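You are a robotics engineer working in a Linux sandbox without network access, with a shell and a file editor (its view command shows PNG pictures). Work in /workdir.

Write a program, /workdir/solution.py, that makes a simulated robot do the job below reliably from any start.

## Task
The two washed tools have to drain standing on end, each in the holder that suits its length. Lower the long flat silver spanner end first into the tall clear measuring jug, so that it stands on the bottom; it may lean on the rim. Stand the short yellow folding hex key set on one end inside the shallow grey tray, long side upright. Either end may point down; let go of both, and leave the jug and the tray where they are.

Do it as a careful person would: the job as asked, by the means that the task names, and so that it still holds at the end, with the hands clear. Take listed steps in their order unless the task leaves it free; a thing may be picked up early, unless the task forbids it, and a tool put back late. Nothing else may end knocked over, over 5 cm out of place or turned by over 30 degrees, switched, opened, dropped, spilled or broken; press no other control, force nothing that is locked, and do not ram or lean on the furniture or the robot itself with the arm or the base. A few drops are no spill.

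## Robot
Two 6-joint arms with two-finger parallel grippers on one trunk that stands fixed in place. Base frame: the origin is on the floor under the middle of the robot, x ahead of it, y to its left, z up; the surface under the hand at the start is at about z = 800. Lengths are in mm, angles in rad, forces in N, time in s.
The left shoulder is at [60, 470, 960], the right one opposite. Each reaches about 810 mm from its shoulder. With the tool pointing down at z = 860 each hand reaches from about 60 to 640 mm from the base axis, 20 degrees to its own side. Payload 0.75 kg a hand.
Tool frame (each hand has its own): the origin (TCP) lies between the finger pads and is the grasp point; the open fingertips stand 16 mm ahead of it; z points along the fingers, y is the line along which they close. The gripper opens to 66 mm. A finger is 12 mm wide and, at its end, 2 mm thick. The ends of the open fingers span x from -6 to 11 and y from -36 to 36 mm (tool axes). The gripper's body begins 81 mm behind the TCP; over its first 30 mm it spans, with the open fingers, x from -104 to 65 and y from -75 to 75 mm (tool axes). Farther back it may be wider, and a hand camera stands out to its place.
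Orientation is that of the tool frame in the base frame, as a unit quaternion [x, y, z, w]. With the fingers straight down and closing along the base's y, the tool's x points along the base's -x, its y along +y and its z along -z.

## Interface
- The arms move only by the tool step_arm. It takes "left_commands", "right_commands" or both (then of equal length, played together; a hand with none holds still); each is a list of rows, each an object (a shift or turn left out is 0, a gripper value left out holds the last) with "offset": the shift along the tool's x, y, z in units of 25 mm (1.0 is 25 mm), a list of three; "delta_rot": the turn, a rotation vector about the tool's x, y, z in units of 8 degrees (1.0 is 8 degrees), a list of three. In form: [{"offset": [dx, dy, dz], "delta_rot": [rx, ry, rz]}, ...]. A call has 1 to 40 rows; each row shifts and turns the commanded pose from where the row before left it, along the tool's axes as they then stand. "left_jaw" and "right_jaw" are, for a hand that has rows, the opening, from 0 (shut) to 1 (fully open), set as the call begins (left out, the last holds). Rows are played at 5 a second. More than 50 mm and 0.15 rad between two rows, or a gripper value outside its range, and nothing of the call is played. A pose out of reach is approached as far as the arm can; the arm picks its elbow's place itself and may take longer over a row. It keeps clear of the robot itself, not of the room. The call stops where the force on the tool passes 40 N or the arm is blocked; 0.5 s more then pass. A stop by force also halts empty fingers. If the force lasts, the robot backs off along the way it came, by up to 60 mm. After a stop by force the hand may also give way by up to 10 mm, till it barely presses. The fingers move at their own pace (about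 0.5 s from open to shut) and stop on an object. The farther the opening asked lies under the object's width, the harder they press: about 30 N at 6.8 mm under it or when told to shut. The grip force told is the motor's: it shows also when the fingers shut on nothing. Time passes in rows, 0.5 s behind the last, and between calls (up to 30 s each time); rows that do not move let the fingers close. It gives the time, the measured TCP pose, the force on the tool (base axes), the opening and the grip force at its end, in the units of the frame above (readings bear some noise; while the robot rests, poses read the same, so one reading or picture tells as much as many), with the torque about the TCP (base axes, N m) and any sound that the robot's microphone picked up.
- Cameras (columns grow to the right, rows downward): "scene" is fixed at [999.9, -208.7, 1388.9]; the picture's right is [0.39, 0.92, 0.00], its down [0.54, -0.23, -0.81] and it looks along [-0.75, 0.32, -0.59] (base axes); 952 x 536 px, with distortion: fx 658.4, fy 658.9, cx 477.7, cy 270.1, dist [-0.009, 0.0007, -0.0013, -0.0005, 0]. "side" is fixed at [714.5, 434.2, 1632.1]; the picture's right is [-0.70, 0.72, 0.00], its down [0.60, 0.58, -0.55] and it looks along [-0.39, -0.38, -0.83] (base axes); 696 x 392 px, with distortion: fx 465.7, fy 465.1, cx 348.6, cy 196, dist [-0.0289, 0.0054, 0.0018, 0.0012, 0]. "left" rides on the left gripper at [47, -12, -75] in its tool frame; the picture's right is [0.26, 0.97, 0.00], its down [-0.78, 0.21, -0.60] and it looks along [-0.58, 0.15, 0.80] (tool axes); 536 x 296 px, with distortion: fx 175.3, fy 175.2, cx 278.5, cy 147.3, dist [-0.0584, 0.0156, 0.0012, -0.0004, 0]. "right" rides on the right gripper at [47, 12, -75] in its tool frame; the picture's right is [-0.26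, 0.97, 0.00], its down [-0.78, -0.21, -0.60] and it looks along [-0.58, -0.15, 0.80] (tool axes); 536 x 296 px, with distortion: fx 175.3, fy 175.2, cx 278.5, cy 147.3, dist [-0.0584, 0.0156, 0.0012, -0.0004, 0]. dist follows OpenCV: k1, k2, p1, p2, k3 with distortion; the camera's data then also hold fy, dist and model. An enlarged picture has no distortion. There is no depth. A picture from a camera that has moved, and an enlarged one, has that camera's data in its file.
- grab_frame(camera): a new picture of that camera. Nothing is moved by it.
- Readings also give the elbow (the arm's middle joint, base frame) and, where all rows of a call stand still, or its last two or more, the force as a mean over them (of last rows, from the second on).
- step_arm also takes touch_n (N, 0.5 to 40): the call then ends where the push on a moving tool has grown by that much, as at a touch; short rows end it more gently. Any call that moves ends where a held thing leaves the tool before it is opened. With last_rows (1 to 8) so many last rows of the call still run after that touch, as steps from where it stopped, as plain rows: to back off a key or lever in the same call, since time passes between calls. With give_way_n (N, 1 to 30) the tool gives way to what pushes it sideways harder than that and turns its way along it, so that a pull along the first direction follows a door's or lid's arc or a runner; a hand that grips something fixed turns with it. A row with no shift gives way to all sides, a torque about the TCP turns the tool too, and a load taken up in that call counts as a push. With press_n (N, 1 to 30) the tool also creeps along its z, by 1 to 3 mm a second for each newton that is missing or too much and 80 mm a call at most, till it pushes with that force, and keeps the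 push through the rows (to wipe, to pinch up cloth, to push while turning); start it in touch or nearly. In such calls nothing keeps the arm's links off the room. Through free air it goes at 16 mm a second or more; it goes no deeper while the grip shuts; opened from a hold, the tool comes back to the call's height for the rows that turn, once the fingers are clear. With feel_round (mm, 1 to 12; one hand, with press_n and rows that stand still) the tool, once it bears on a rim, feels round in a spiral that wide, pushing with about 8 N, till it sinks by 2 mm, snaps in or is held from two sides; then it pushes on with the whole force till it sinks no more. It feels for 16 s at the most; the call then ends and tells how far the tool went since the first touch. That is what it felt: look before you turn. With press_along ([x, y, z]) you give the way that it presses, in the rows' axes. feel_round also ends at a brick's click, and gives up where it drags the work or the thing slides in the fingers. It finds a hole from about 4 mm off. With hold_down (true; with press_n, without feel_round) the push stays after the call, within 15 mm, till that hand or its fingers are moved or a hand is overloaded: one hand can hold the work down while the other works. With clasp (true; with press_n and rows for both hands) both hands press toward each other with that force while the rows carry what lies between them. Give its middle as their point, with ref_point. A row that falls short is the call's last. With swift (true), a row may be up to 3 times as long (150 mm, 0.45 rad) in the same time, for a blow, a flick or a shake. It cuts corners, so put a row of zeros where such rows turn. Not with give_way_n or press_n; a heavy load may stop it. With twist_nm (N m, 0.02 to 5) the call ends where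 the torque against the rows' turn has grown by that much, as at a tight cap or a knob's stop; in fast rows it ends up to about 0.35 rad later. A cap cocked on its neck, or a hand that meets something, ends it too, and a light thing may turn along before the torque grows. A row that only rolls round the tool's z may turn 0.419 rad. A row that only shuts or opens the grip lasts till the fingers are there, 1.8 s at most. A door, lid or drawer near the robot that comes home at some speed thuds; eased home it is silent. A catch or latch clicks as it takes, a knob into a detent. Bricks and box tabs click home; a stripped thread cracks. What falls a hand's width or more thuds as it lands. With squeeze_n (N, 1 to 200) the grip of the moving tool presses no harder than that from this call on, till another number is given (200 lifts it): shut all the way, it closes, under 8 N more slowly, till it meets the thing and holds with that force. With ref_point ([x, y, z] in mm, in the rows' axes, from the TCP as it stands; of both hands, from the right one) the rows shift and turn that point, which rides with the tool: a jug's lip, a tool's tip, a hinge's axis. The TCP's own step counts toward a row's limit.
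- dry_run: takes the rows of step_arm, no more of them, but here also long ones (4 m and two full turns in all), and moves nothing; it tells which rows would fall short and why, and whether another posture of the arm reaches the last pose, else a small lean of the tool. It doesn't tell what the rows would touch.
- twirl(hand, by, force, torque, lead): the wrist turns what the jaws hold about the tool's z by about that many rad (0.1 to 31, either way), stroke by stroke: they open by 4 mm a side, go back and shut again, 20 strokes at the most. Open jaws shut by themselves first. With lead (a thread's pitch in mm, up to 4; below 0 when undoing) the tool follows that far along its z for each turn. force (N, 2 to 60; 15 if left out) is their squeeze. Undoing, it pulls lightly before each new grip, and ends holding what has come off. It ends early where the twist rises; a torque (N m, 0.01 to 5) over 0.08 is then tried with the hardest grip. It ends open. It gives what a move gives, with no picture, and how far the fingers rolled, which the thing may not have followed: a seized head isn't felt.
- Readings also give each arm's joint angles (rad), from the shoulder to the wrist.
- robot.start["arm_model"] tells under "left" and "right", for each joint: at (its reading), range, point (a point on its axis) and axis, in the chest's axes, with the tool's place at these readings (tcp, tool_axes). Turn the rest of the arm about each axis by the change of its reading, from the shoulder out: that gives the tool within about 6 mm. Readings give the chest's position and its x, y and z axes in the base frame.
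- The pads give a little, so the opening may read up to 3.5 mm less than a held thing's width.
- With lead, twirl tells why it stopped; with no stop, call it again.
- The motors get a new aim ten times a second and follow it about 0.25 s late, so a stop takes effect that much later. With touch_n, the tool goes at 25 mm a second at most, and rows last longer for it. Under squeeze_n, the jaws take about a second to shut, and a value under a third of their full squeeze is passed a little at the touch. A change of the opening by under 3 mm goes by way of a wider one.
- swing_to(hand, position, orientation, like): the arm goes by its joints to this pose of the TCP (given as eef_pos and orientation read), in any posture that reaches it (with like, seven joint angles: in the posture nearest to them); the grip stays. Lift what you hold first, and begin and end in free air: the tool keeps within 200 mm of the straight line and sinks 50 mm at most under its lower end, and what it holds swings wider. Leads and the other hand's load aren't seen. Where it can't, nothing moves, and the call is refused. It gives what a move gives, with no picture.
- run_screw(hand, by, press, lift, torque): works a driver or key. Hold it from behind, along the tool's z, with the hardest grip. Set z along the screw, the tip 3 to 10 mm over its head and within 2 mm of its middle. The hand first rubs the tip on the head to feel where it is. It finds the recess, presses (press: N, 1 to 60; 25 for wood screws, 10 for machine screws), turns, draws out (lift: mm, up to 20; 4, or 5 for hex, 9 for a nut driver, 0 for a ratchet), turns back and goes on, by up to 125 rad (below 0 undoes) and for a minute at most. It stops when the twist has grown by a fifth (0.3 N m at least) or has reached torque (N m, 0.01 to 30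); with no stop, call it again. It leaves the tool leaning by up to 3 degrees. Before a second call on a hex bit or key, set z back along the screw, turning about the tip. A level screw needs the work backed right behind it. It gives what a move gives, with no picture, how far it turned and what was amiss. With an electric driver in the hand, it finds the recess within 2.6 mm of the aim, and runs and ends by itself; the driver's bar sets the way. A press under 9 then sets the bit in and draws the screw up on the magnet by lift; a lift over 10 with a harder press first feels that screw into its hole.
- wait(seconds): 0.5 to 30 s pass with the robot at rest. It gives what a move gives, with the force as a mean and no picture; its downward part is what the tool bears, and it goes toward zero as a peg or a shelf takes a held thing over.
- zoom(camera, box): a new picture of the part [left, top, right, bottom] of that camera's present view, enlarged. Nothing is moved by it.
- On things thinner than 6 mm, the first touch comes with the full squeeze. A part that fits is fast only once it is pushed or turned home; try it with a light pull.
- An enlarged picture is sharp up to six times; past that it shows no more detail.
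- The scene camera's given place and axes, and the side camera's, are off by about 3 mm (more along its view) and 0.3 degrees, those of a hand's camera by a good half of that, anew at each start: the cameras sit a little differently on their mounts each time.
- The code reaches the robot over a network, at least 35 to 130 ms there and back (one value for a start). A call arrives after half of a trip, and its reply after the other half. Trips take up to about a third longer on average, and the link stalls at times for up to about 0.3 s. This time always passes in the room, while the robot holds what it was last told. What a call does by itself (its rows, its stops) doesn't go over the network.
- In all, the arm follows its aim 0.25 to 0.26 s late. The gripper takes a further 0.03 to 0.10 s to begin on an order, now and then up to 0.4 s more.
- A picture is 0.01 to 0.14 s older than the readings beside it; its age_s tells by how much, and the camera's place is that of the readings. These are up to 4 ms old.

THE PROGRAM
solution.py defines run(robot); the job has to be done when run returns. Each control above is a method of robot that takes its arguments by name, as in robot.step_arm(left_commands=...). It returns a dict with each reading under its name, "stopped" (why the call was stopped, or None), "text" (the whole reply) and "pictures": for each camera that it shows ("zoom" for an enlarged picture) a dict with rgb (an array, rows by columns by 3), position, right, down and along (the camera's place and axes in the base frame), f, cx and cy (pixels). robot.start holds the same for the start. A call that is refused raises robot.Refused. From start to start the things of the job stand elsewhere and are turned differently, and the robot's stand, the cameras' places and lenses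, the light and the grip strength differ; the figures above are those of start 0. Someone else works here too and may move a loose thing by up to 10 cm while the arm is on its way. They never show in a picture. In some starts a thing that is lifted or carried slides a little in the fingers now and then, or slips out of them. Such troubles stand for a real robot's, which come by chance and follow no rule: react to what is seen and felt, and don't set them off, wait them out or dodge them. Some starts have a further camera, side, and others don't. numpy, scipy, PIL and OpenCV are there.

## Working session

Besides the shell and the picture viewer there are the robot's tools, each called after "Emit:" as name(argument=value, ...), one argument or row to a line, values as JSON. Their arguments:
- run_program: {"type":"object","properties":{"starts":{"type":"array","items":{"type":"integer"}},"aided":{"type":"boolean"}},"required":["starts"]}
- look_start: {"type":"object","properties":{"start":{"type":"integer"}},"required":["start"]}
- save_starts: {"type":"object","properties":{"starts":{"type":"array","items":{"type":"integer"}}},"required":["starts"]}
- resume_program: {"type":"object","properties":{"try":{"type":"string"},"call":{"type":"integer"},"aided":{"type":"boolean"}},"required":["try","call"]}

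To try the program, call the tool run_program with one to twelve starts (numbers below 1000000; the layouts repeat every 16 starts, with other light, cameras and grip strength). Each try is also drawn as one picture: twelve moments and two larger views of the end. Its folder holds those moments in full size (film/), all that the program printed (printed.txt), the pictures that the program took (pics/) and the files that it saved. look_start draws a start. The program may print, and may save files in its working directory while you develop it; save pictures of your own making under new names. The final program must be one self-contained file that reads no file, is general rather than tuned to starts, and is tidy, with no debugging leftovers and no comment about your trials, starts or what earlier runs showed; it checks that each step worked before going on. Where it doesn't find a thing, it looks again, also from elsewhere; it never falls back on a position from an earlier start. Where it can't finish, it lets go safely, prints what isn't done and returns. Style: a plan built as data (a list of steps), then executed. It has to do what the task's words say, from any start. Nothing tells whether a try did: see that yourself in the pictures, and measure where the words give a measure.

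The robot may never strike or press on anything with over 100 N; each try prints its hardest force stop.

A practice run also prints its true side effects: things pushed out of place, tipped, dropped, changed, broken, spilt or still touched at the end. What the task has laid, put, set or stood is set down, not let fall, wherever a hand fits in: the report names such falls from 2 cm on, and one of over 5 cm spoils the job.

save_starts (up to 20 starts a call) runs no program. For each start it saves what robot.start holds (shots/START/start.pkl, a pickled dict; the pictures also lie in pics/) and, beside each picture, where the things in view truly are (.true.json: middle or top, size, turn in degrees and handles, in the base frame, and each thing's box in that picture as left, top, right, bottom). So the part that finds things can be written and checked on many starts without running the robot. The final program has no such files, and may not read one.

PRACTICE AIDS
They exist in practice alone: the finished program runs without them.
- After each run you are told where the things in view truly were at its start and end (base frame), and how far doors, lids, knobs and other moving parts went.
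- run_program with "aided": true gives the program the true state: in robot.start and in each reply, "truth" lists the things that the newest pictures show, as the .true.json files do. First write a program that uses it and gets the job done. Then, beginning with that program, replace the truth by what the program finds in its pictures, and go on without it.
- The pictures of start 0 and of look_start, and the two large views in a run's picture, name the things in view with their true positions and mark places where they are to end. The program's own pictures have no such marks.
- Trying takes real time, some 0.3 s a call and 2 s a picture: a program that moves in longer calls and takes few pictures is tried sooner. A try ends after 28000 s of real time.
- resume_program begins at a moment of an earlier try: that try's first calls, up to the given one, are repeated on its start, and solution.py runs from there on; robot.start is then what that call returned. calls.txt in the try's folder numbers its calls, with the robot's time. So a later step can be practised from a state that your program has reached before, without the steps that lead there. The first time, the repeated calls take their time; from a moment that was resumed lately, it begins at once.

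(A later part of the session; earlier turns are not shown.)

```bash
cd /workdir; cat build.sh; wc -l src/*.py dev/shim.py; ls; cat dev/shim.py
```

```text
#!/bin/bash
cd /workdir; cat src/*.py > solution.py
[ "$1" = final ] || cat dev/shim.py >> solution.py
python3 -m py_compile solution.py && wc -l solution.py
   98 src/10_geometry.py
   97 src/20_arm.py
  190 src/30_shapes.py
  250 src/40_vision.py
  272 src/50_planning.py
  102 src/60_rig.py
  180 src/65_bench.py
  300 src/70_steps.py
   43 dev/shim.py
 1532 total
__pycache__
build.sh
dev
exp
mk.sh
mont.py
pics
runs
shots
solution.py
src
src_old1
src_old2
src_old3
start0
truth.py


# ---- development shim
import pickle as _pickle
_NOTES, _TRACE, _STATE = [], [], dict(step='', spy=None, depth=0)
_sight, _perform, _run = sight, perform, run
_best_hold = Planner.best_hold
def _bh(self, *a):
    r = _best_hold(self, *a); _TRACE[-1].setdefault('costs', []).append(round(float(r[0]), 1)); return r
Planner.best_hold = _bh
def sight(view, outline_of, guess, *a, **k):
    fit = _sight(view, outline_of, guess, *a, **k); thing = outline_of.__self__
    n = dict(tag=_STATE['step'], call=len(_STATE['spy'].log), camera=view.camera, picture=view.picture, blocks=view.blocks,
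             thing=thing.name, fn=outline_of.__name__, guess=guess, fitted=fit.pose, support=fit.support, seen=fit.seen, args=(a, k))
    if _NOTES and _NOTES[-1]['picture'] is view.picture and _NOTES[-1]['thing'] == thing.name:
        if merit(fit) > merit(Fit(None, _NOTES[-1]['support'], _NOTES[-1]['seen'])): _NOTES[-1] = n
    else: _NOTES.append(n)
    return fit
def perform(step):
    job = step[0]
    _STATE['step'] = job.tool.name[:3] + ':' + step[1].__name__
    rec = dict(step=_STATE['step'], first=len(_STATE['spy'].log))
    _TRACE.append(rec)
    try: return _perform(step)
    except Setback as e:
        rec['setback'] = str(e); print('call', len(_STATE['spy'].log), end=' '); raise
    finally:
        h = job.hold
        rec.update(last=len(_STATE['spy'].log), things={t.name: f for t, f in job.bench.things.items()}, aim=job.aim, stand=job.stand and tuple(job.stand),
                   hold=h and (h.arm.side, h.grip, h.up), area=job.bench.area, clutter=job.bench.clutter if 'survey' in rec['step'] or 'choose' in rec['step'] else None)
class _Spy:
    def __init__(s, robot):
        s._r = robot; s.start = robot.start; s.Refused = robot.Refused; s.log = []
        if _NO_SIDE: s.start = dict(s.start, pictures={k: v for k, v in s.start['pictures'].items() if k != 'side'})
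    def __getattr__(s, name):
        def call(**k):
            r = getattr(s._r, name)(**k); s.log.append((name, k, r)); return r
        return call
_NO_SIDE = True
def run(robot):
    spy = _STATE['spy'] = _Spy(robot)
    try: _run(spy)
    finally: _pickle.dump(dict(start=robot.start, log=spy.log, notes=_NOTES, trace=_TRACE), open('log.pkl', 'wb'))
```

```bash
cd /workdir; cat src/70_steps.py
```

```text
# --------------------------------------------------------------------------------------- steps

CONFIRMED = 0.6
FAR_OFF = 32.0      # more than the arm's own error
JOINT_PLAY = 28.0   # this much of a rise is lost in the soft joints after a move downward


class Job:
    """The steps that take one tool into its holder, and what they have found out so far."""

    def __init__(self, rig, bench, tool, holder):
        self.rig, self.bench, self.tool, self.holder = rig, bench, tool, holder
        self.planner = self.hold = self.stand = None
        self.aim = None         # the pose of the thing that the hand approaches, as the hand's camera tells it
        self.transfer = None    # the motion from where the tool is taken to where it may be laid down
        self.berth = None       # where it may be laid down
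        self.tried = []         # the hand's pose at each try to take the tool or to stand it
        self.doubted = {}       # where each thing was believed to be when it last seemed to have been moved
        self.setbacks, self.done = 0, False

    @property
    def arm(self):
        return self.hold.arm

    @property
    def hand(self):
        return self.rig.hand(self.arm)

    @property
    def held(self):
        return self.hand @ inv(self.hold.grip)

    def holding(self):
        return self.hold is not None and bool(self.rig.loads[self.arm]) and self.rig.gap(self.arm) > 1.5

    def grips_evenly(self):
        return abs(self.rig.gap(self.arm) - held_width(self.tool, self.hold.grip)) < 5

    def note_grip(self, frame):
        self.hold = self.hold._replace(grip=inv(frame) @ self.hand)
        self.rig.loads[self.arm] = hull_of(self.tool, inv(self.hold.grip))

    def doubt(self, thing):
        """Have a thing looked for anew, unless that was done before and it had stayed in place."""
        place, earlier = self.bench.things[thing], self.doubted.get(thing)
        if earlier is None or apart(place, earlier)[0] > 12:
            self.doubted[thing] = place
            raise Setback(f"the {thing.name} seems to have been moved")

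    def take_aim(self, view, thing, spread):
        """Correct the aim by what the hand's camera shows; returns whether it shows the thing well."""
        fit = sight(view, thing.outline, self.aim, spread, self.hand[:3, 3])
        confirmed = fit.support > CONFIRMED and fit.seen > 0.2
        missing = fit.support < GONE and fit.seen > thing.plain_share
        if missing or confirmed and apart(fit.pose, self.aim)[0] > FAR_OFF:
            self.doubt(thing)
        if confirmed:
            self.aim = fit.pose
        return confirmed

    def aim_at_tool(self, spread):
        if not self.take_aim(self.rig.view(self.arm.side), self.tool, spread):
            raise Setback(f"the hand's camera does not show the {self.tool.name}")

    def aim_at_holder(self, view):
        """The load hides much of the holder from the hand's camera, so the fixed cameras tell the arm's error first."""
        views = self.rig.fixed_views()
        if self.bench.has_gone(map(self.past_load, views), self.holder):
            self.doubt(self.holder)
        seen = None if self.tool.shiny else self.bench.search_aloft(views, self.tool, self.held)
        if seen is not None:
            self.aim = self.held @ inv(seen) @ self.aim
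        self.take_aim(view, self.holder, (0.6 if seen is None else 0.4) * ARM_ERROR)

    def watch_load(self):
        """Measure how the tool sits in the fingers; returns the picture with the tool masked."""
        if not self.holding():
            raise Setback(f"the {self.tool.name} has left the fingers")
        view = self.rig.view(self.arm.side)
        play = freedom((5, 2, 4), np.array([1.5, 5, 1.5]) * DEG, self.hand[:3, :3])
        fit = sight(view, self.tool.outline_aloft, self.held, play, placed(self.hand, FINGERTIP))
        if fit.support > CONFIRMED:
            self.note_grip(fit.pose)
        elif not self.grips_evenly():
            raise Impasse(f"the {self.tool.name} sits askew in the fingers")
        return self.past_load(view)

    def past_load(self, view):
        return view.without(self.rig.load_blocks(self.arm))

    def update_planner(self):
        terrain = self.bench.terrain(without=self.tool)
        self.planner = Planner(self.tool, self.holder, self.bench.things[self.holder], terrain, self.tried)

    def survey(self):
        needed = self.tool, self.holder
        for thing in needed:
            self.bench.forget(thing)

        def satisfies(views):
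            self.bench.take_in(views, THINGS)
            return all(thing in self.bench.things for thing in needed)

        if not self.bench.look_around(SEARCH_SPOTS, satisfies):
            raise Setback(" and ".join(f"the {thing.name} was not found" for thing in needed if thing not in self.bench.things))

    def find_holder(self):
        """Lift the tool out of the holder's reach, and find the holder anew with the fixed cameras."""
        if self.stand is not None:
            self.rig.move(self.arm, self.aim @ self.stand.entry @ self.hold.grip, within=12, stride=12)
            self.stand = None
        self.bench.forget(self.holder)
        self.bench.take_in(list(map(self.past_load, self.rig.fixed_views())), [self.holder])
        if self.holder not in self.bench.things:
            raise Impasse(f"the {self.holder.name} is not seen past the arm")
        self.update_planner()

    def choose_hold(self):
        """Plan the way; where unseen parts of the bench make it tight, look at them first."""
        cost, frame = np.inf, self.bench.things[self.tool]

        def satisfies(views):
            nonlocal cost
            self.bench.map_clutter(views)
            self.update_planner()
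            cost, self.hold = self.planner.best_hold(self.rig.arms, frame)
            return cost < EASY_COST

        if not satisfies([]):
            self.bench.look_around([frame[:3, 3], self.planner.place[:3, 3]], satisfies)
        if cost > COST_LIMIT or cost > EASY_COST and cost > RELAY_COST + self.planner.best_relay(self.rig.arms, frame)[0]:
            raise Setback(f"there is too little room to take the {self.tool.name} straight to the {self.holder.name}")
        self.transfer = np.eye(4)

    def choose_relay(self):
        frame = self.bench.things[self.tool]
        cost, self.hold, berth = self.planner.best_relay(self.rig.arms, frame)
        if cost > COST_LIMIT:
            raise Setback(f"no arm has room to lay the {self.tool.name} in a better place")
        self.transfer = berth @ inv(frame)

    def reach_for_tool(self):
        self.aim = self.bench.things[self.tool]
        self.tried.append(self.aim @ self.hold.grip)
        self.bench.travel(self.arm, viewpoint(self.aim @ self.hold.grip))
        self.aim_at_tool(ARM_ERROR)

    def straddle_tool(self):
        self.rig.move(self.arm, shifted(self.aim @ self.hold.grip, (self.tool.waist[2] + 17) * Z))
        self.rig.set_gap(self.arm, opening(self.tool, self.hold.grip))
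        self.aim_at_tool(0.3 * ARM_ERROR)
        self.rig.move(self.arm, shifted(self.aim @ self.hold.grip, 2 * Z), within=7, stride=7)
        if self.tool.tip_height == 0:
            self.rig.touch_down(self.arm, -Z)
        self.aim_at_tool(0.3 * ARM_ERROR)
        miss = placed(self.hand, FINGERTIP) - placed(self.aim @ self.hold.grip, FINGERTIP)
        if np.any(abs(miss @ self.aim[:3, :3]) > (15, 14, 14)):
            raise Setback(f"the fingers do not straddle the {self.tool.name}")

    def grip_tool(self):
        self.rig.grip(self.arm)
        if not self.grips_evenly():
            raise Setback(f"the fingers missed the {self.tool.name}")
        self.berth, self.stand = self.transfer @ self.aim, None
        self.note_grip(self.aim)
        self.bench.forget(self.tool)

    def lift_tool(self):
        self.bench.lifted.add(self.tool)
        pinched = placed(self.hold.grip, FINGERTIP)
        self.rig.move(self.arm, shifted(self.hand, 60 * Z), stride=10)
        self.watch_load()
        if placed(self.hand, FINGERTIP)[2] - placed(self.held, pinched)[2] > 9:
            raise Impasse(f"the {self.tool.name} has slid down to the fingertips")

    def carry_to_holder(self):
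        cost, stand, poses = self.planner.best_stand(self.hold, self.hand)
        if cost > COST_LIMIT:
            raise Impasse(f"there is no room to stand the {self.tool.name} in the {self.holder.name} with this grip")
        self.rig.follow(self.arm, poses)
        self.stand, self.aim = stand, self.bench.things[self.holder]
        view = self.watch_load()
        if self.planner.stand_cost(self.hold, stand) > COST_LIMIT:
            raise Setback(f"the {self.tool.name} has shifted too far in the fingers")
        self.aim_at_holder(view)

    def approach(self, frame):
        """Move the tool to a pose in the holder's frame, and look at both again."""
        self.rig.move(self.arm, self.aim @ frame @ self.hold.grip, within=8, stride=12)
        self.take_aim(self.watch_load(), self.holder, 0.35 * ARM_ERROR)

    def hover_over_holder(self):
        self.approach(self.stand.entry)

    def lower_into_holder(self):
        self.tried.append(self.planner.hand_at(self.hold, self.stand.target))
        for height in (48, 26):
            self.approach(shifted(self.stand.target, height * Z))
        self.rig.touch_down(self.arm, -self.aim[:3, 2])
        self.take_aim(self.watch_load(), self.holder, 0.2 * ARM_ERROR)
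        frame = inv(self.aim) @ self.held
        foot = placed(frame, -self.tool.half[0] * self.hold.up)
        lean = np.arccos(np.clip(frame[:3, :3] @ self.hold.up @ self.stand.target[:3, :3] @ self.hold.up, -1, 1))
        if not self.holder.contains(foot) or abs(foot[2] - self.holder.floor) > 24 or lean > self.holder.leeway:
            raise Setback(f"the {self.tool.name} does not stand well on the bottom of the {self.holder.name}")

    def let_go(self):
        self.bench.things[self.tool] = self.bench.things[self.holder] @ inv(self.aim) @ self.held
        self.back_off()

    def check_standing(self):
        def satisfies(views):
            for view in views:
                frame = self.bench.search_holder(view, self.tool, self.holder)
                if frame is not None:
                    self.bench.things[self.tool] = frame
                    return True
            return False

        place = self.bench.things[self.holder][:3, 3]
        self.done = self.bench.look_around([place, *(place + 110 * heading(np.array([-120, 120, 0]) * DEG))], satisfies)
        if not self.done:
            raise Setback(f"the {self.tool.name} is not seen standing in the {self.holder.name}")

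    def lay_down(self):
        if self.holding():
            hand = self.berth @ self.hold.grip
            self.bench.travel(self.arm, shifted(hand, 60 * Z), aloft=self.holder not in self.bench.things)
            self.rig.move(self.arm, shifted(hand, 26 * Z), stride=10)
            self.rig.touch_down(self.arm, -Z)

    def back_off(self):
        """Open the fingers and draw them away from whatever stands between them."""
        if self.hold is not None:
            self.rig.loads[self.arm] = []
            self.rig.set_gap(self.arm, self.tool.parting)
            if self.hand[2, 3] < BENCH_Z + 230:
                raised = shifted(self.hand, JOINT_PLAY * Z)
                poses = straight(self.hand, raised, 10)[:-1] + straight(raised, withdrawn(raised), 12)
                self.rig.follow(self.arm, list(itertools.takewhile(self.arm.reaches, poses)))
            self.rig.set_gap(self.arm, FULL_GAP)

    def clear_away(self):
        for arm in self.rig.arms:
            self.bench.park(arm)


# ---------------------------------------------------------------------------------------- plan

Step = namedtuple("Step", "job action")

PREPARE = [Job.survey, Job.choose_hold]
TAKE = [Job.reach_for_tool, Job.straddle_tool, Job.grip_tool, Job.lift_tool]
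DELIVER = [Job.carry_to_holder, Job.hover_over_holder, Job.lower_into_holder, Job.let_go, Job.check_standing]
RELEASE = [Job.lay_down, Job.back_off]
RELAY = [Job.choose_relay] + TAKE + RELEASE
WHOLE_JOB = PREPARE + TAKE + DELIVER
PATIENCE = 7


def remedy(step, setback):
    """The actions with which a job goes on after a setback."""
    job = step.job
    if job.setbacks > PATIENCE:
        return RELEASE + [Job.clear_away] if job.setbacks < PATIENCE + 4 else []
    if step.action is Job.choose_hold:
        return RELAY + WHOLE_JOB
    if job.holding() and not isinstance(setback, Impasse) and step.action not in RELEASE:
        return [Job.find_holder] + DELIVER
    may_stand = step.action in (Job.survey, Job.hover_over_holder, Job.lower_into_holder, Job.let_go)
    if may_stand and not job.holding() and job.berth is not None and job.holder in job.bench.things:
        return [Job.back_off, Job.check_standing]
    return RELEASE + WHOLE_JOB


def perform(step):
    step.action(step.job)


def execute(plan, rig):
    """Run the steps; after a setback, a remedy takes the place of what is left of that job."""
    while plan:
        step, *plan = plan
        try:
            perform(step)
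        except Setback as setback:
            print(f"{step.job.tool.name}, {step.action.__name__.replace('_', ' ')}: {setback}")
            rig.pause()
            step.job.setbacks += 1
            plan = ([Step(step.job, action) for action in remedy(step, setback)]
                    + [later for later in plan if later.job is not step.job])


def run(robot):
    rig = Rig(robot)
    bench = Bench(rig)
    jobs = [Job(rig, bench, SPANNER, JUG), Job(rig, bench, HEX_KEY_SET, TRAY)]
    execute([Step(job, action) for job in jobs for action in WHOLE_JOB], rig)
    for job in jobs:
        print(f"{'Done' if job.done else 'NOT done'}: stand the {job.tool.name} in the {job.holder.name}.")
```

```bash
cd /workdir; sed -i 's/^_NO_SIDE = True/_NO_SIDE = False/' dev/shim.py; ./build.sh final; cat > /tmp/unused.py <<'E'
import ast,re,sys,collections
src=open('/workdir/solution.py').read(); t=ast.parse(src)
uses=collections.Counter()
for n in ast.walk(t):
    if isinstance(n,ast.Name) and isinstance(n.ctx,ast.Load): uses[n.id]+=1
    if isinstance(n,ast.Attribute) and isinstance(n.ctx,ast.Load): uses[n.attr]+=1
for n in ast.walk(t):
    if isinstance(n,(ast.FunctionDef,ast.ClassDef)) and not uses[n.name]: print('def',n.name,n.lineno)
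    if isinstance(n,ast.Name) and isinstance(n.ctx,ast.Store) and not uses[n.id] and n.id!='_': print('var',n.id,n.lineno)
    if isinstance(n,ast.Attribute) and isinstance(n.ctx,ast.Store) and not uses[n.attr]: print('attr',n.attr,n.lineno)
    if isinstance(n,(ast.Import,ast.ImportFrom)):
        for a in n.names:
            if not uses[(a.asname or a.name).split('.')[0]]: print('import',a.name)
    if isinstance(n,ast.FunctionDef):
        loc={m.id for m in ast.walk(n) if isinstance(m,ast.Name) and isinstance(m.ctx,ast.Load)}
        for a in n.args.args:
            if a.arg not in loc and a.arg!='self': print('arg',n.name,a.arg)
        for m in ast.walk(n):
            if isinstance(m,ast.Name) and isinstance(m.ctx,ast.Store) and m.id not in loc and m.id!='_': print('local',n.name,m.id)
import builtins
defined={n.name for n in ast.walk(t) if isinstance(n,(ast.FunctionDef,ast.ClassDef))}|{n.id for n in ast.walk(t) if isinstance(n,ast.Name) and isinstance(n.ctx,ast.Store)}|{a.arg for n in ast.walk(t) if isinstance(n,ast.arguments) for a in n.args+n.kwonlyargs+([n.vararg] if n.vararg else [])+([n.kwarg] if n.kwarg else [])}|{(a.asname or a.name).split('.')[0] for n in ast.walk(t) if isinstance(n,(ast.Import,ast.ImportFrom)) for a in n.names}|{n.name for n in ast.walk(t) if isinstance(n,ast.ExceptHandler)}
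for n in ast.walk(t):
    if isinstance(n,ast.Name) and n.id not in defined and not hasattr(builtins,n.id): print('undefined',n.id,n.lineno)
print(max(map(len,src.splitlines())))
E
python3 /tmp/unused.py
```

```text
1489 solution.py
def __init__ 126
arg is_legible eye
def __init__ 403
def __init__ 690
def __init__ 830
def __init__ 923
def __init__ 1035
def __init__ 1200
128
```

```bash
cd /workdir; cat src/10_geometry.py src/20_arm.py src/30_shapes.py
```

```text
"""Stand the spanner in the measuring jug and the hex key set in the tray.

Each tool is gripped near one end with a slanted hand, upended in the air, and lowered into its
holder.  The arms' readings are some degrees off, so every approach is corrected by fitting the
things' outlines to pictures.  Lengths are in mm, angles in rad, poses are 4 x 4 matrices.
"""
import functools
import itertools
import operator
from collections import namedtuple

import cv2
import numpy as np
from scipy.spatial.transform import Rotation

BENCH_Z = 800.0
DEG = np.pi / 180
X, Y, Z = np.eye(3)
inv = np.linalg.inv


class Setback(Exception):
    """A step did not work out; the text says what was seen or felt."""


class Impasse(Setback):
    """The job cannot go on until the held tool is laid down again."""


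# ------------------------------------------------------------------------------------ geometry

def turn(axis, angle):
    return cv2.Rodrigues(np.asarray(axis, float) * angle)[0]


def pose(rotation=np.eye(3), position=(0, 0, 0)):
    result = np.eye(4)
    result[:3, :3], result[:3, 3] = rotation, position
    return result


def shifted(frame, shift):
    return pose(frame[:3, :3], frame[:3, 3] + shift)


def placed(frame, points):
    return np.asarray(points, float) @ frame[:3, :3].T + frame[:3, 3]


def nudges(pivot, moves):
    """Rigid motions from rows of a shift and a rotation vector about the pivot."""
    moves = np.atleast_2d(moves)
    result = np.tile(np.eye(4), (len(moves), 1, 1))
    result[:, :3, :3] = Rotation.from_rotvec(moves[:, 3:]).as_matrix()
    result[:, :3, 3] = pivot + moves[:, :3] - result[:, :3, :3] @ pivot
    return result


def unit(vectors):
    return vectors / (np.linalg.norm(vectors, axis=-1, keepdims=True) + 1e-12)


def heading(angle):
    return np.stack([np.cos(angle), np.sin(angle), np.zeros_like(angle)], -1)


def rotation_between(a, b):
    return Rotation.from_matrix(a[:3, :3].T @ b[:3, :3]).as_rotvec()


def apart(a, b):
    """Distance and angle between two poses."""
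    return np.linalg.norm(a[:3, 3] - b[:3, 3]), np.linalg.norm(rotation_between(a, b))


def straight(a, b, stride=20.0):
    """Poses along the straight way from a to b, both included."""
    distance, angle = apart(a, b)
    spin = rotation_between(a, b)
    return [pose(a[:3, :3] @ turn(spin, t), a[:3, 3] + t * (b[:3, 3] - a[:3, 3]))
            for t in np.linspace(0, 1, int(max(distance / stride, angle / 0.08)) + 2)]


def box(xs, ys, zs):
    """The eight corners of a box; corner i has the upper x, y, z where bit 4, 2, 1 of i is set."""
    return np.array(list(itertools.product(xs, ys, zs)), float)


BOX_EDGES = [(i, i | bit) for bit in (4, 2, 1) for i in range(8) if not i & bit]


def along_edges(corners, spacing):
    """Points on the twelve edges of a box, which may be tapered or sheared."""
    return np.unique(np.concatenate([
        np.linspace(corners[i], corners[j], int(np.linalg.norm(corners[i] - corners[j]) / spacing) + 2)
        for i, j in BOX_EDGES]), axis=0)


# ---------------------------------------------------------------------------------------- arms

FULL_GAP = 66.0
FINGERTIP = np.array([0.0, 0.0, 11.0])
HAND_CAMERA = np.array([47.0, 12.0, -75.0])     # on the right hand; the left one is its mirror image
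WIDE_SIGHT = np.array([-0.22, -0.06, 0.97])     # the middle of what that camera sees beyond the fingers
HAND_BLOCKS = [box((-25, 25), (-75, 75), (-108, -78)),
               box((37, 63), (-24, 24), (-97, -70)),
               box((-117, -60), (-27, 27), (-147, -95)),
               box((-60, 30), (-30, 30), (-145, -90)),
               box((-36, 36), (-36, 36), (-230, -145))]


def finger_blocks(gap):
    """The two wedge-shaped fingers in the tool frame."""
    blocks = []
    for side in (1, -1):
        wedge = box((-28, 28), (4, 24), (-54, 0))
        wedge[1::2] = box((-6, 8), (0, 3), (15,))
        for block in (wedge, box((-28, 28), (4, 36), (-78, -52))):
            blocks.append((block + gap / 2 * Y) * (1, side, 1))
    return blocks


class Arm:
    """Shape and kinematics of one arm: waist, shoulder, elbow, forearm roll, pitch and roll."""

    def __init__(self, side, start):
        model = start["arm_model"][side]
        points = np.array(model["point"]) + start["chest position"]
        tcp = np.array(model["tcp"]) + start["chest position"]
        self.side = side
        self.mirror = 1 if side == "right" else -1
        self.shoulder = points[1]
        self.upper, self.fore, self.hand = np.linalg.norm(
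            np.diff([points[1], points[3], points[5], tcp], axis=0), axis=1)
        upper = points[3] - points[1]
        outward = heading(self.mirror * model["at"][0])
        self.crank = np.arctan2(upper @ outward, upper[2]) - model["at"][1]
        self.limits = np.delete(model["range"], 2, axis=0)

    def frames(self, joints):
        """Poses of the upper arm, the forearm and the tool; each z runs along its link."""
        waist, shoulder, elbow, twist, pitch, roll = joints
        base = turn(Z, self.mirror * waist)
        upper = pose(base @ turn(Y, shoulder + self.crank), self.shoulder)
        fore = pose(base @ turn(Y, shoulder + elbow), placed(upper, self.upper * Z))
        axes = fore[:3, :3] @ turn(Z, self.mirror * twist) @ turn(Y, pitch) @ turn(Z, self.mirror * roll)
        return upper, fore, pose(axes, placed(fore, self.fore * Z) + self.hand * axes[:, 2])

    def tool(self, joints):
        return self.frames(joints)[2]

    def solve(self, tool):
        """Joint angles for a tool pose, elbow up and wrist pitched down; None if out of reach."""
        wrist = placed(tool, -self.hand * Z) - self.shoulder
        reach = np.linalg.norm(wrist)
        if not 100 < reach < self.upper + self.fore - 1:
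            return None
        slope = np.arctan2(np.hypot(wrist[0], wrist[1]), wrist[2])
        difference = self.upper ** 2 - self.fore ** 2
        upper = slope - np.arccos((reach ** 2 + difference) / (2 * self.upper * reach))
        fore = slope + np.arccos((reach ** 2 - difference) / (2 * self.fore * reach))
        waist = np.arctan2(wrist[1], wrist[0])
        rest = (turn(Z, waist) @ turn(Y, fore)).T @ tool[:3, :3]
        return np.array([self.mirror * waist, upper - self.crank, fore - upper + self.crank,
                         self.mirror * np.arctan2(rest[1, 2], rest[0, 2]),
                         np.arccos(np.clip(rest[2, 2], -1, 1)),
                         self.mirror * np.arctan2(rest[2, 1], -rest[2, 0])])

    def slack(self, joints):
        """The least angle to a joint's limit, to the stretched elbow or to the straight wrist."""
        if joints is None:
            return -1.0
        return min((joints - self.limits[:, 0]).min(), (self.limits[:, 1] - joints).min(),
                   (joints[2] - self.crank - 0.1) / 2, joints[4] - 0.15)

    def reaches(self, tool):
        return self.slack(self.solve(tool)) >= 0

    def sweep(self, first, last):
        """Joint angles from first to last, in steps that fit the rows of a move."""
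        samples = [self.tool(joints) for joints in np.linspace(first, last, 9)]
        distance, angle = np.max([apart(a, b) for a, b in zip(samples, samples[1:])], axis=0) * 8
        return np.linspace(first, last, int(max(distance / 30, angle / 0.11)) + 2)

    def link_blocks(self, joints):
        upper, fore, _ = self.frames(joints)
        return [box((-75, 75), (-75, 75), (-125, 40)) + self.shoulder,
                placed(upper, box((-85, 30), (-40, 40), (0, self.upper))),
                placed(fore, box((-40, 40), (-45, 45), (-70, self.fore + 20)))]

    def blocks(self, joints, tool, gap):
        """Boxes that cover the whole arm, in the base frame."""
        return self.link_blocks(joints) + [placed(tool, block) for block in HAND_BLOCKS + finger_blocks(gap)]


# -------------------------------------------------------------------------------------- shapes

# Points on a contour with its tangent and its outward side; the kind of edge that it shows in a
# picture, and the contrast that counts as a clear edge.
Contour = namedtuple("Contour", "points tangents outward kind contrast")


def segment(a, b, spacing):
    a, b = np.asarray(a, float), np.asarray(b, float)
    count = max(2, int(np.linalg.norm(b - a) / spacing))
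    return a + np.outer((np.arange(count) + 0.5) / count, b - a), np.tile(unit(b - a), (count, 1))


def arc(centre, radius, first, last, count):
    angles = np.linspace(first, last, count)
    return centre + radius * heading(angles), heading(angles + np.pi / 2), heading(angles)


def contour(pieces, kind, contrast):
    return Contour(*(np.concatenate(part) for part in zip(*pieces)), kind, contrast)


def silhouette(corners, eye, spacing, inset=0.0):
    """Pieces of contour on those edges of an upright box that bound it as seen from the eye."""
    centre = corners.mean(axis=0)
    pieces = []
    for i, j in BOX_EDGES:
        outward = np.sign((corners[i] + corners[j]) / 2 - centre)
        facing = (outward * (eye - corners[i]))[outward != 0] > 0
        if facing[0] != facing[1]:
            points, tangents = segment(corners[i], corners[j], spacing)
            pieces.append((points - inset * outward, tangents, np.tile(outward, (len(points), 1))))
    return pieces


def sight_crosses(corners, eye, points, until=np.inf):
    """Whether the line from the eye through each point meets an upright box."""
    ends = (corners[[0, -1], None] - eye) / (points - eye + 1e-9)
    enter, leave = ends.min(axis=0).max(axis=1), ends.max(axis=0).min(axis=1)
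    return (enter < leave) & (enter < until)


def only(outline, keep):
    return Contour(*(part[keep] for part in outline[:3]), *outline[3:])


class Spanner:
    """x runs from the ring to the open jaws, z through the flat."""
    name = "spanner"
    half = np.array([112.5, 20.5, 6.0])
    rests = [pose(position=5.5 * Z), pose(turn(X, np.pi), 5.5 * Z)]
    yaws = np.arange(0, 360, 4) * DEG
    colour, body = "grey", np.linspace((-80, 0, 0), (80, 0, 0), 17)
    blocks = [box((-113, -80), (-15, 15), (-6, 6)), box((-80, 70), (-11, 11), (-4, 4)), box((70, 113), (-21, 21), (-5, 5))]
    waist, plain_share, shiny = np.array([0.0, 18.0, 5.0]), 0.2, True
    finger_room, parting, grip_offset, tip_height = 28.0, 36.0, 34.0, 0.0
    ring, ring_radius, head, head_radius = np.array([-97.5, 0, 0]), 14.7, np.array([94.0, 1.8, 0]), 20.3
    shank = [(-80.0, 8.5), (36.0, 9.5), (57.0, 10.7), (71.0, 13.0)]

    def outline(self, eye, kind="warm", contrast=0.35):
        face = np.sign(eye[2]) * Z
        pieces = [arc(self.ring + 5.5 * face, self.ring_radius, 50 * DEG, 310 * DEG, 18)]
        for side in (1, -1):
            pieces.append(arc(self.head + 4 * face, self.head_radius, side * 50 * DEG, side * 130 * DEG, 7))
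            for (x0, y0), (x1, y1) in zip(self.shank, self.shank[1:]):
                points, tangents = segment((x0, side * y0, 0), (x1, side * y1, 0), 7)
                pieces.append((points + 2 * face, tangents, np.tile(side * Y, (len(points), 1))))
        return [contour(pieces, kind, contrast)]

    def outline_aloft(self, eye):
        """Off the bench the bare metal mirrors any colour, so every kind of edge counts."""
        return self.outline(eye, "any", 0.25)

    def is_legible(self, eye):
        """Seen edge-on, its outline is a mere line that would suit any edge."""
        return abs(unit(eye)[2]) > 0.3


class HexKeySet:
    """Two yellow plates with the keys between them; x is the long side, y crosses the plates."""
    name = "hex key set"
    half = np.array([52.5, 18.0, 14.0])
    rests = [pose(position=14 * Z), pose(turn(X, 90 * DEG), 18 * Z)]
    yaws = np.arange(0, 180, 6) * DEG
    colour, body = "yellow", box(np.linspace(-36, 36, 5), (-16, 16), (-12, 12))
    blocks = [box((-53, 53), (-18, 18), (-14, 14))]
    waist, plain_share, shiny = np.array([0.0, 36.0, 28.0]), 0.2, False
    finger_room, parting, grip_offset, tip_height = 24.0, 66.0, 22.0, 6.0
    plates = [box((-52.5, 52.5), ys, (-14, 14)) for ys in ((-18, -13.5), (13.5, 18))]
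    keys = box((-48, 48), (-13.5, 13.5), (-11, 11))

    def outline(self, eye):
        outlines = []
        for plate, other in (self.plates, self.plates[::-1]):
            edges = contour(silhouette(plate, eye, 4.5, inset=0.4), "warm", 0.25)
            hidden = sight_crosses(other, eye, edges.points) | sight_crosses(self.keys, eye, edges.points)
            outlines.append(only(edges, ~hidden)[:3])
        return [contour(outlines, "warm", 0.25)]

    outline_aloft = outline

    def is_legible(self, eye):
        return True


class Tray:
    """The origin lies on the bench under its middle; x is the long side."""
    name = "tray"
    half = np.array([77.5, 55.0, 45.0])
    rests = [pose()]
    yaws = np.arange(0, 180, 5) * DEG
    colour, body = "grey", box(np.linspace(-65, 65, 5), np.linspace(-42, 42, 4), (45,))
    blocks = [box(xs, ys, (0, 45)) for xs, ys in (((-78, 78), (-55, -50)), ((-78, 78), (50, 55)),
                                                  ((-78, -72), (-55, 55)), ((72, 78), (-55, 55)))]
    blocks.append(box((-76, 76), (-53, 53), (0, 4)))
    floor, leeway, plain_share = 4.0, 7 * DEG, 0.2

    @staticmethod
    def sides(length, width, z):
        pieces = []
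        for out, reach, run, span in ((X, length, Y, width), (Y, width, X, length)):
            for side in (out, -out):
                points, tangents = segment(-run * (span - 7), run * (span - 7), 8)
                pieces.append((points + side * reach + z * Z, tangents, np.tile(side, (len(points), 1))))
        return pieces

    def outline(self, eye):
        length, width, height = self.half
        outer = contour(self.sides(length, width, height), "warm", 0.2)
        inner = contour(self.sides(length - 4.5, width - 4.5, height), "any", 0.15)
        foot = contour(self.sides(length - 2.5, width - 2.5, 0.5), "warm", 0.2)
        facing = np.sum((eye - foot.points) * foot.outward, axis=1) > 0.12 * eye[2]
        return [outer, inner] + ([only(foot, facing)] if facing.any() else [])

    def stances(self, tool):
        """Poses in which a tool may stand in the tray, each with how far it may be off."""
        for foot in box((-45, -15, 15, 45), (-18, 18), (self.floor,)):
            for yaw in np.arange(0, 180, 30) * DEG:
                axes = turn(Z, yaw) @ turn(Y, -90 * DEG)
                yield pose(axes, placed(pose(axes, foot), tool.half * X)), freedom((8, 9, 1), (0, 0, 9 * DEG))

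    def contains(self, foot):
        return np.all(abs(foot[:2]) < self.half[:2] - 20)


class Jug:
    """The origin lies on the bench under the middle of its bottom; x points to the handle."""
    name = "jug"
    half = np.array([71.0, 60.0, 145.0])
    rests = [pose()]
    yaws = np.arange(0, 360, 20) * DEG
    colour, body = "any", np.zeros((1, 3))
    floor, leeway, plain_share = 4.0, 20 * DEG, 0.6
    height, rim, base = 145.0, 59.3, 48.0
    blocks = [placed(pose(turn(Z, angle)), box((56, 59), (-11, 11), (0, 145))) for angle in np.arange(0, 360, 20) * DEG]
    blocks += [box((-42, 42), (-42, 42), (0, 4)), box((-72, -56), (-10, 10), (120, 145)), box((56, 104), (-11, 11), (25, 136))]

    def lip(self, angles):
        bulge = 11.5 * np.exp(-((angles % (2 * np.pi) - np.pi) / (19 * DEG)) ** 2)
        return (self.rim + bulge)[:, None] * heading(angles) + self.height * Z

    def outline(self, eye):
        angles = np.arange(0, 360, 6) * DEG
        rim = self.lip(angles), unit(self.lip(angles + 0.01) - self.lip(angles)), heading(angles)
        bottom = arc(self.floor * Z, self.base - 2, 0, 2 * np.pi, 24)
        lines = contour([rim, bottom], "line", 0.04)
        cone = self.base + (self.rim - self.base) * eye[2] / self.height
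        if np.hypot(eye[0], eye[1]) < 1.3 * cone:
            return [lines]
        toward, spread = np.arctan2(eye[1], eye[0]), np.arccos(cone / np.hypot(eye[0], eye[1]))
        walls = [arc(Z, self.base, toward - 0.9 * spread, toward + 0.9 * spread, 14)]
        for out in heading(toward + np.array([spread, -spread])):
            points, tangents = segment(self.base * out, self.rim * out + self.height * Z, 9)
            walls.append((points, tangents, np.tile(out, (len(points), 1))))
        return [lines, contour(walls, "warm", 0.1)]

    def stances(self, tool):
        """Poses in which a tool may lean in the jug, each with how far it may be off."""
        for yaw, end, lean in itertools.product(np.arange(0, 360, 24) * DEG, (0, np.pi), np.array([33, 24, 15]) * DEG):
            reach = self.rim - 7 - (self.height - self.floor) * np.tan(lean)
            foot = pose(turn(Z, yaw) @ turn(Y, lean - 90 * DEG), (self.floor + 1) * Z + reach * heading(yaw))
            yield foot @ pose(turn(Z, end), tool.half * X), freedom(4, np.array([12, 3, 3]) * DEG, foot[:3, :3])

    def contains(self, foot):
        return np.hypot(*foot[:2]) < self.base


SPANNER, JUG, HEX_KEY_SET, TRAY = THINGS = Spanner(), Jug(), HexKeySet(), Tray()
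```

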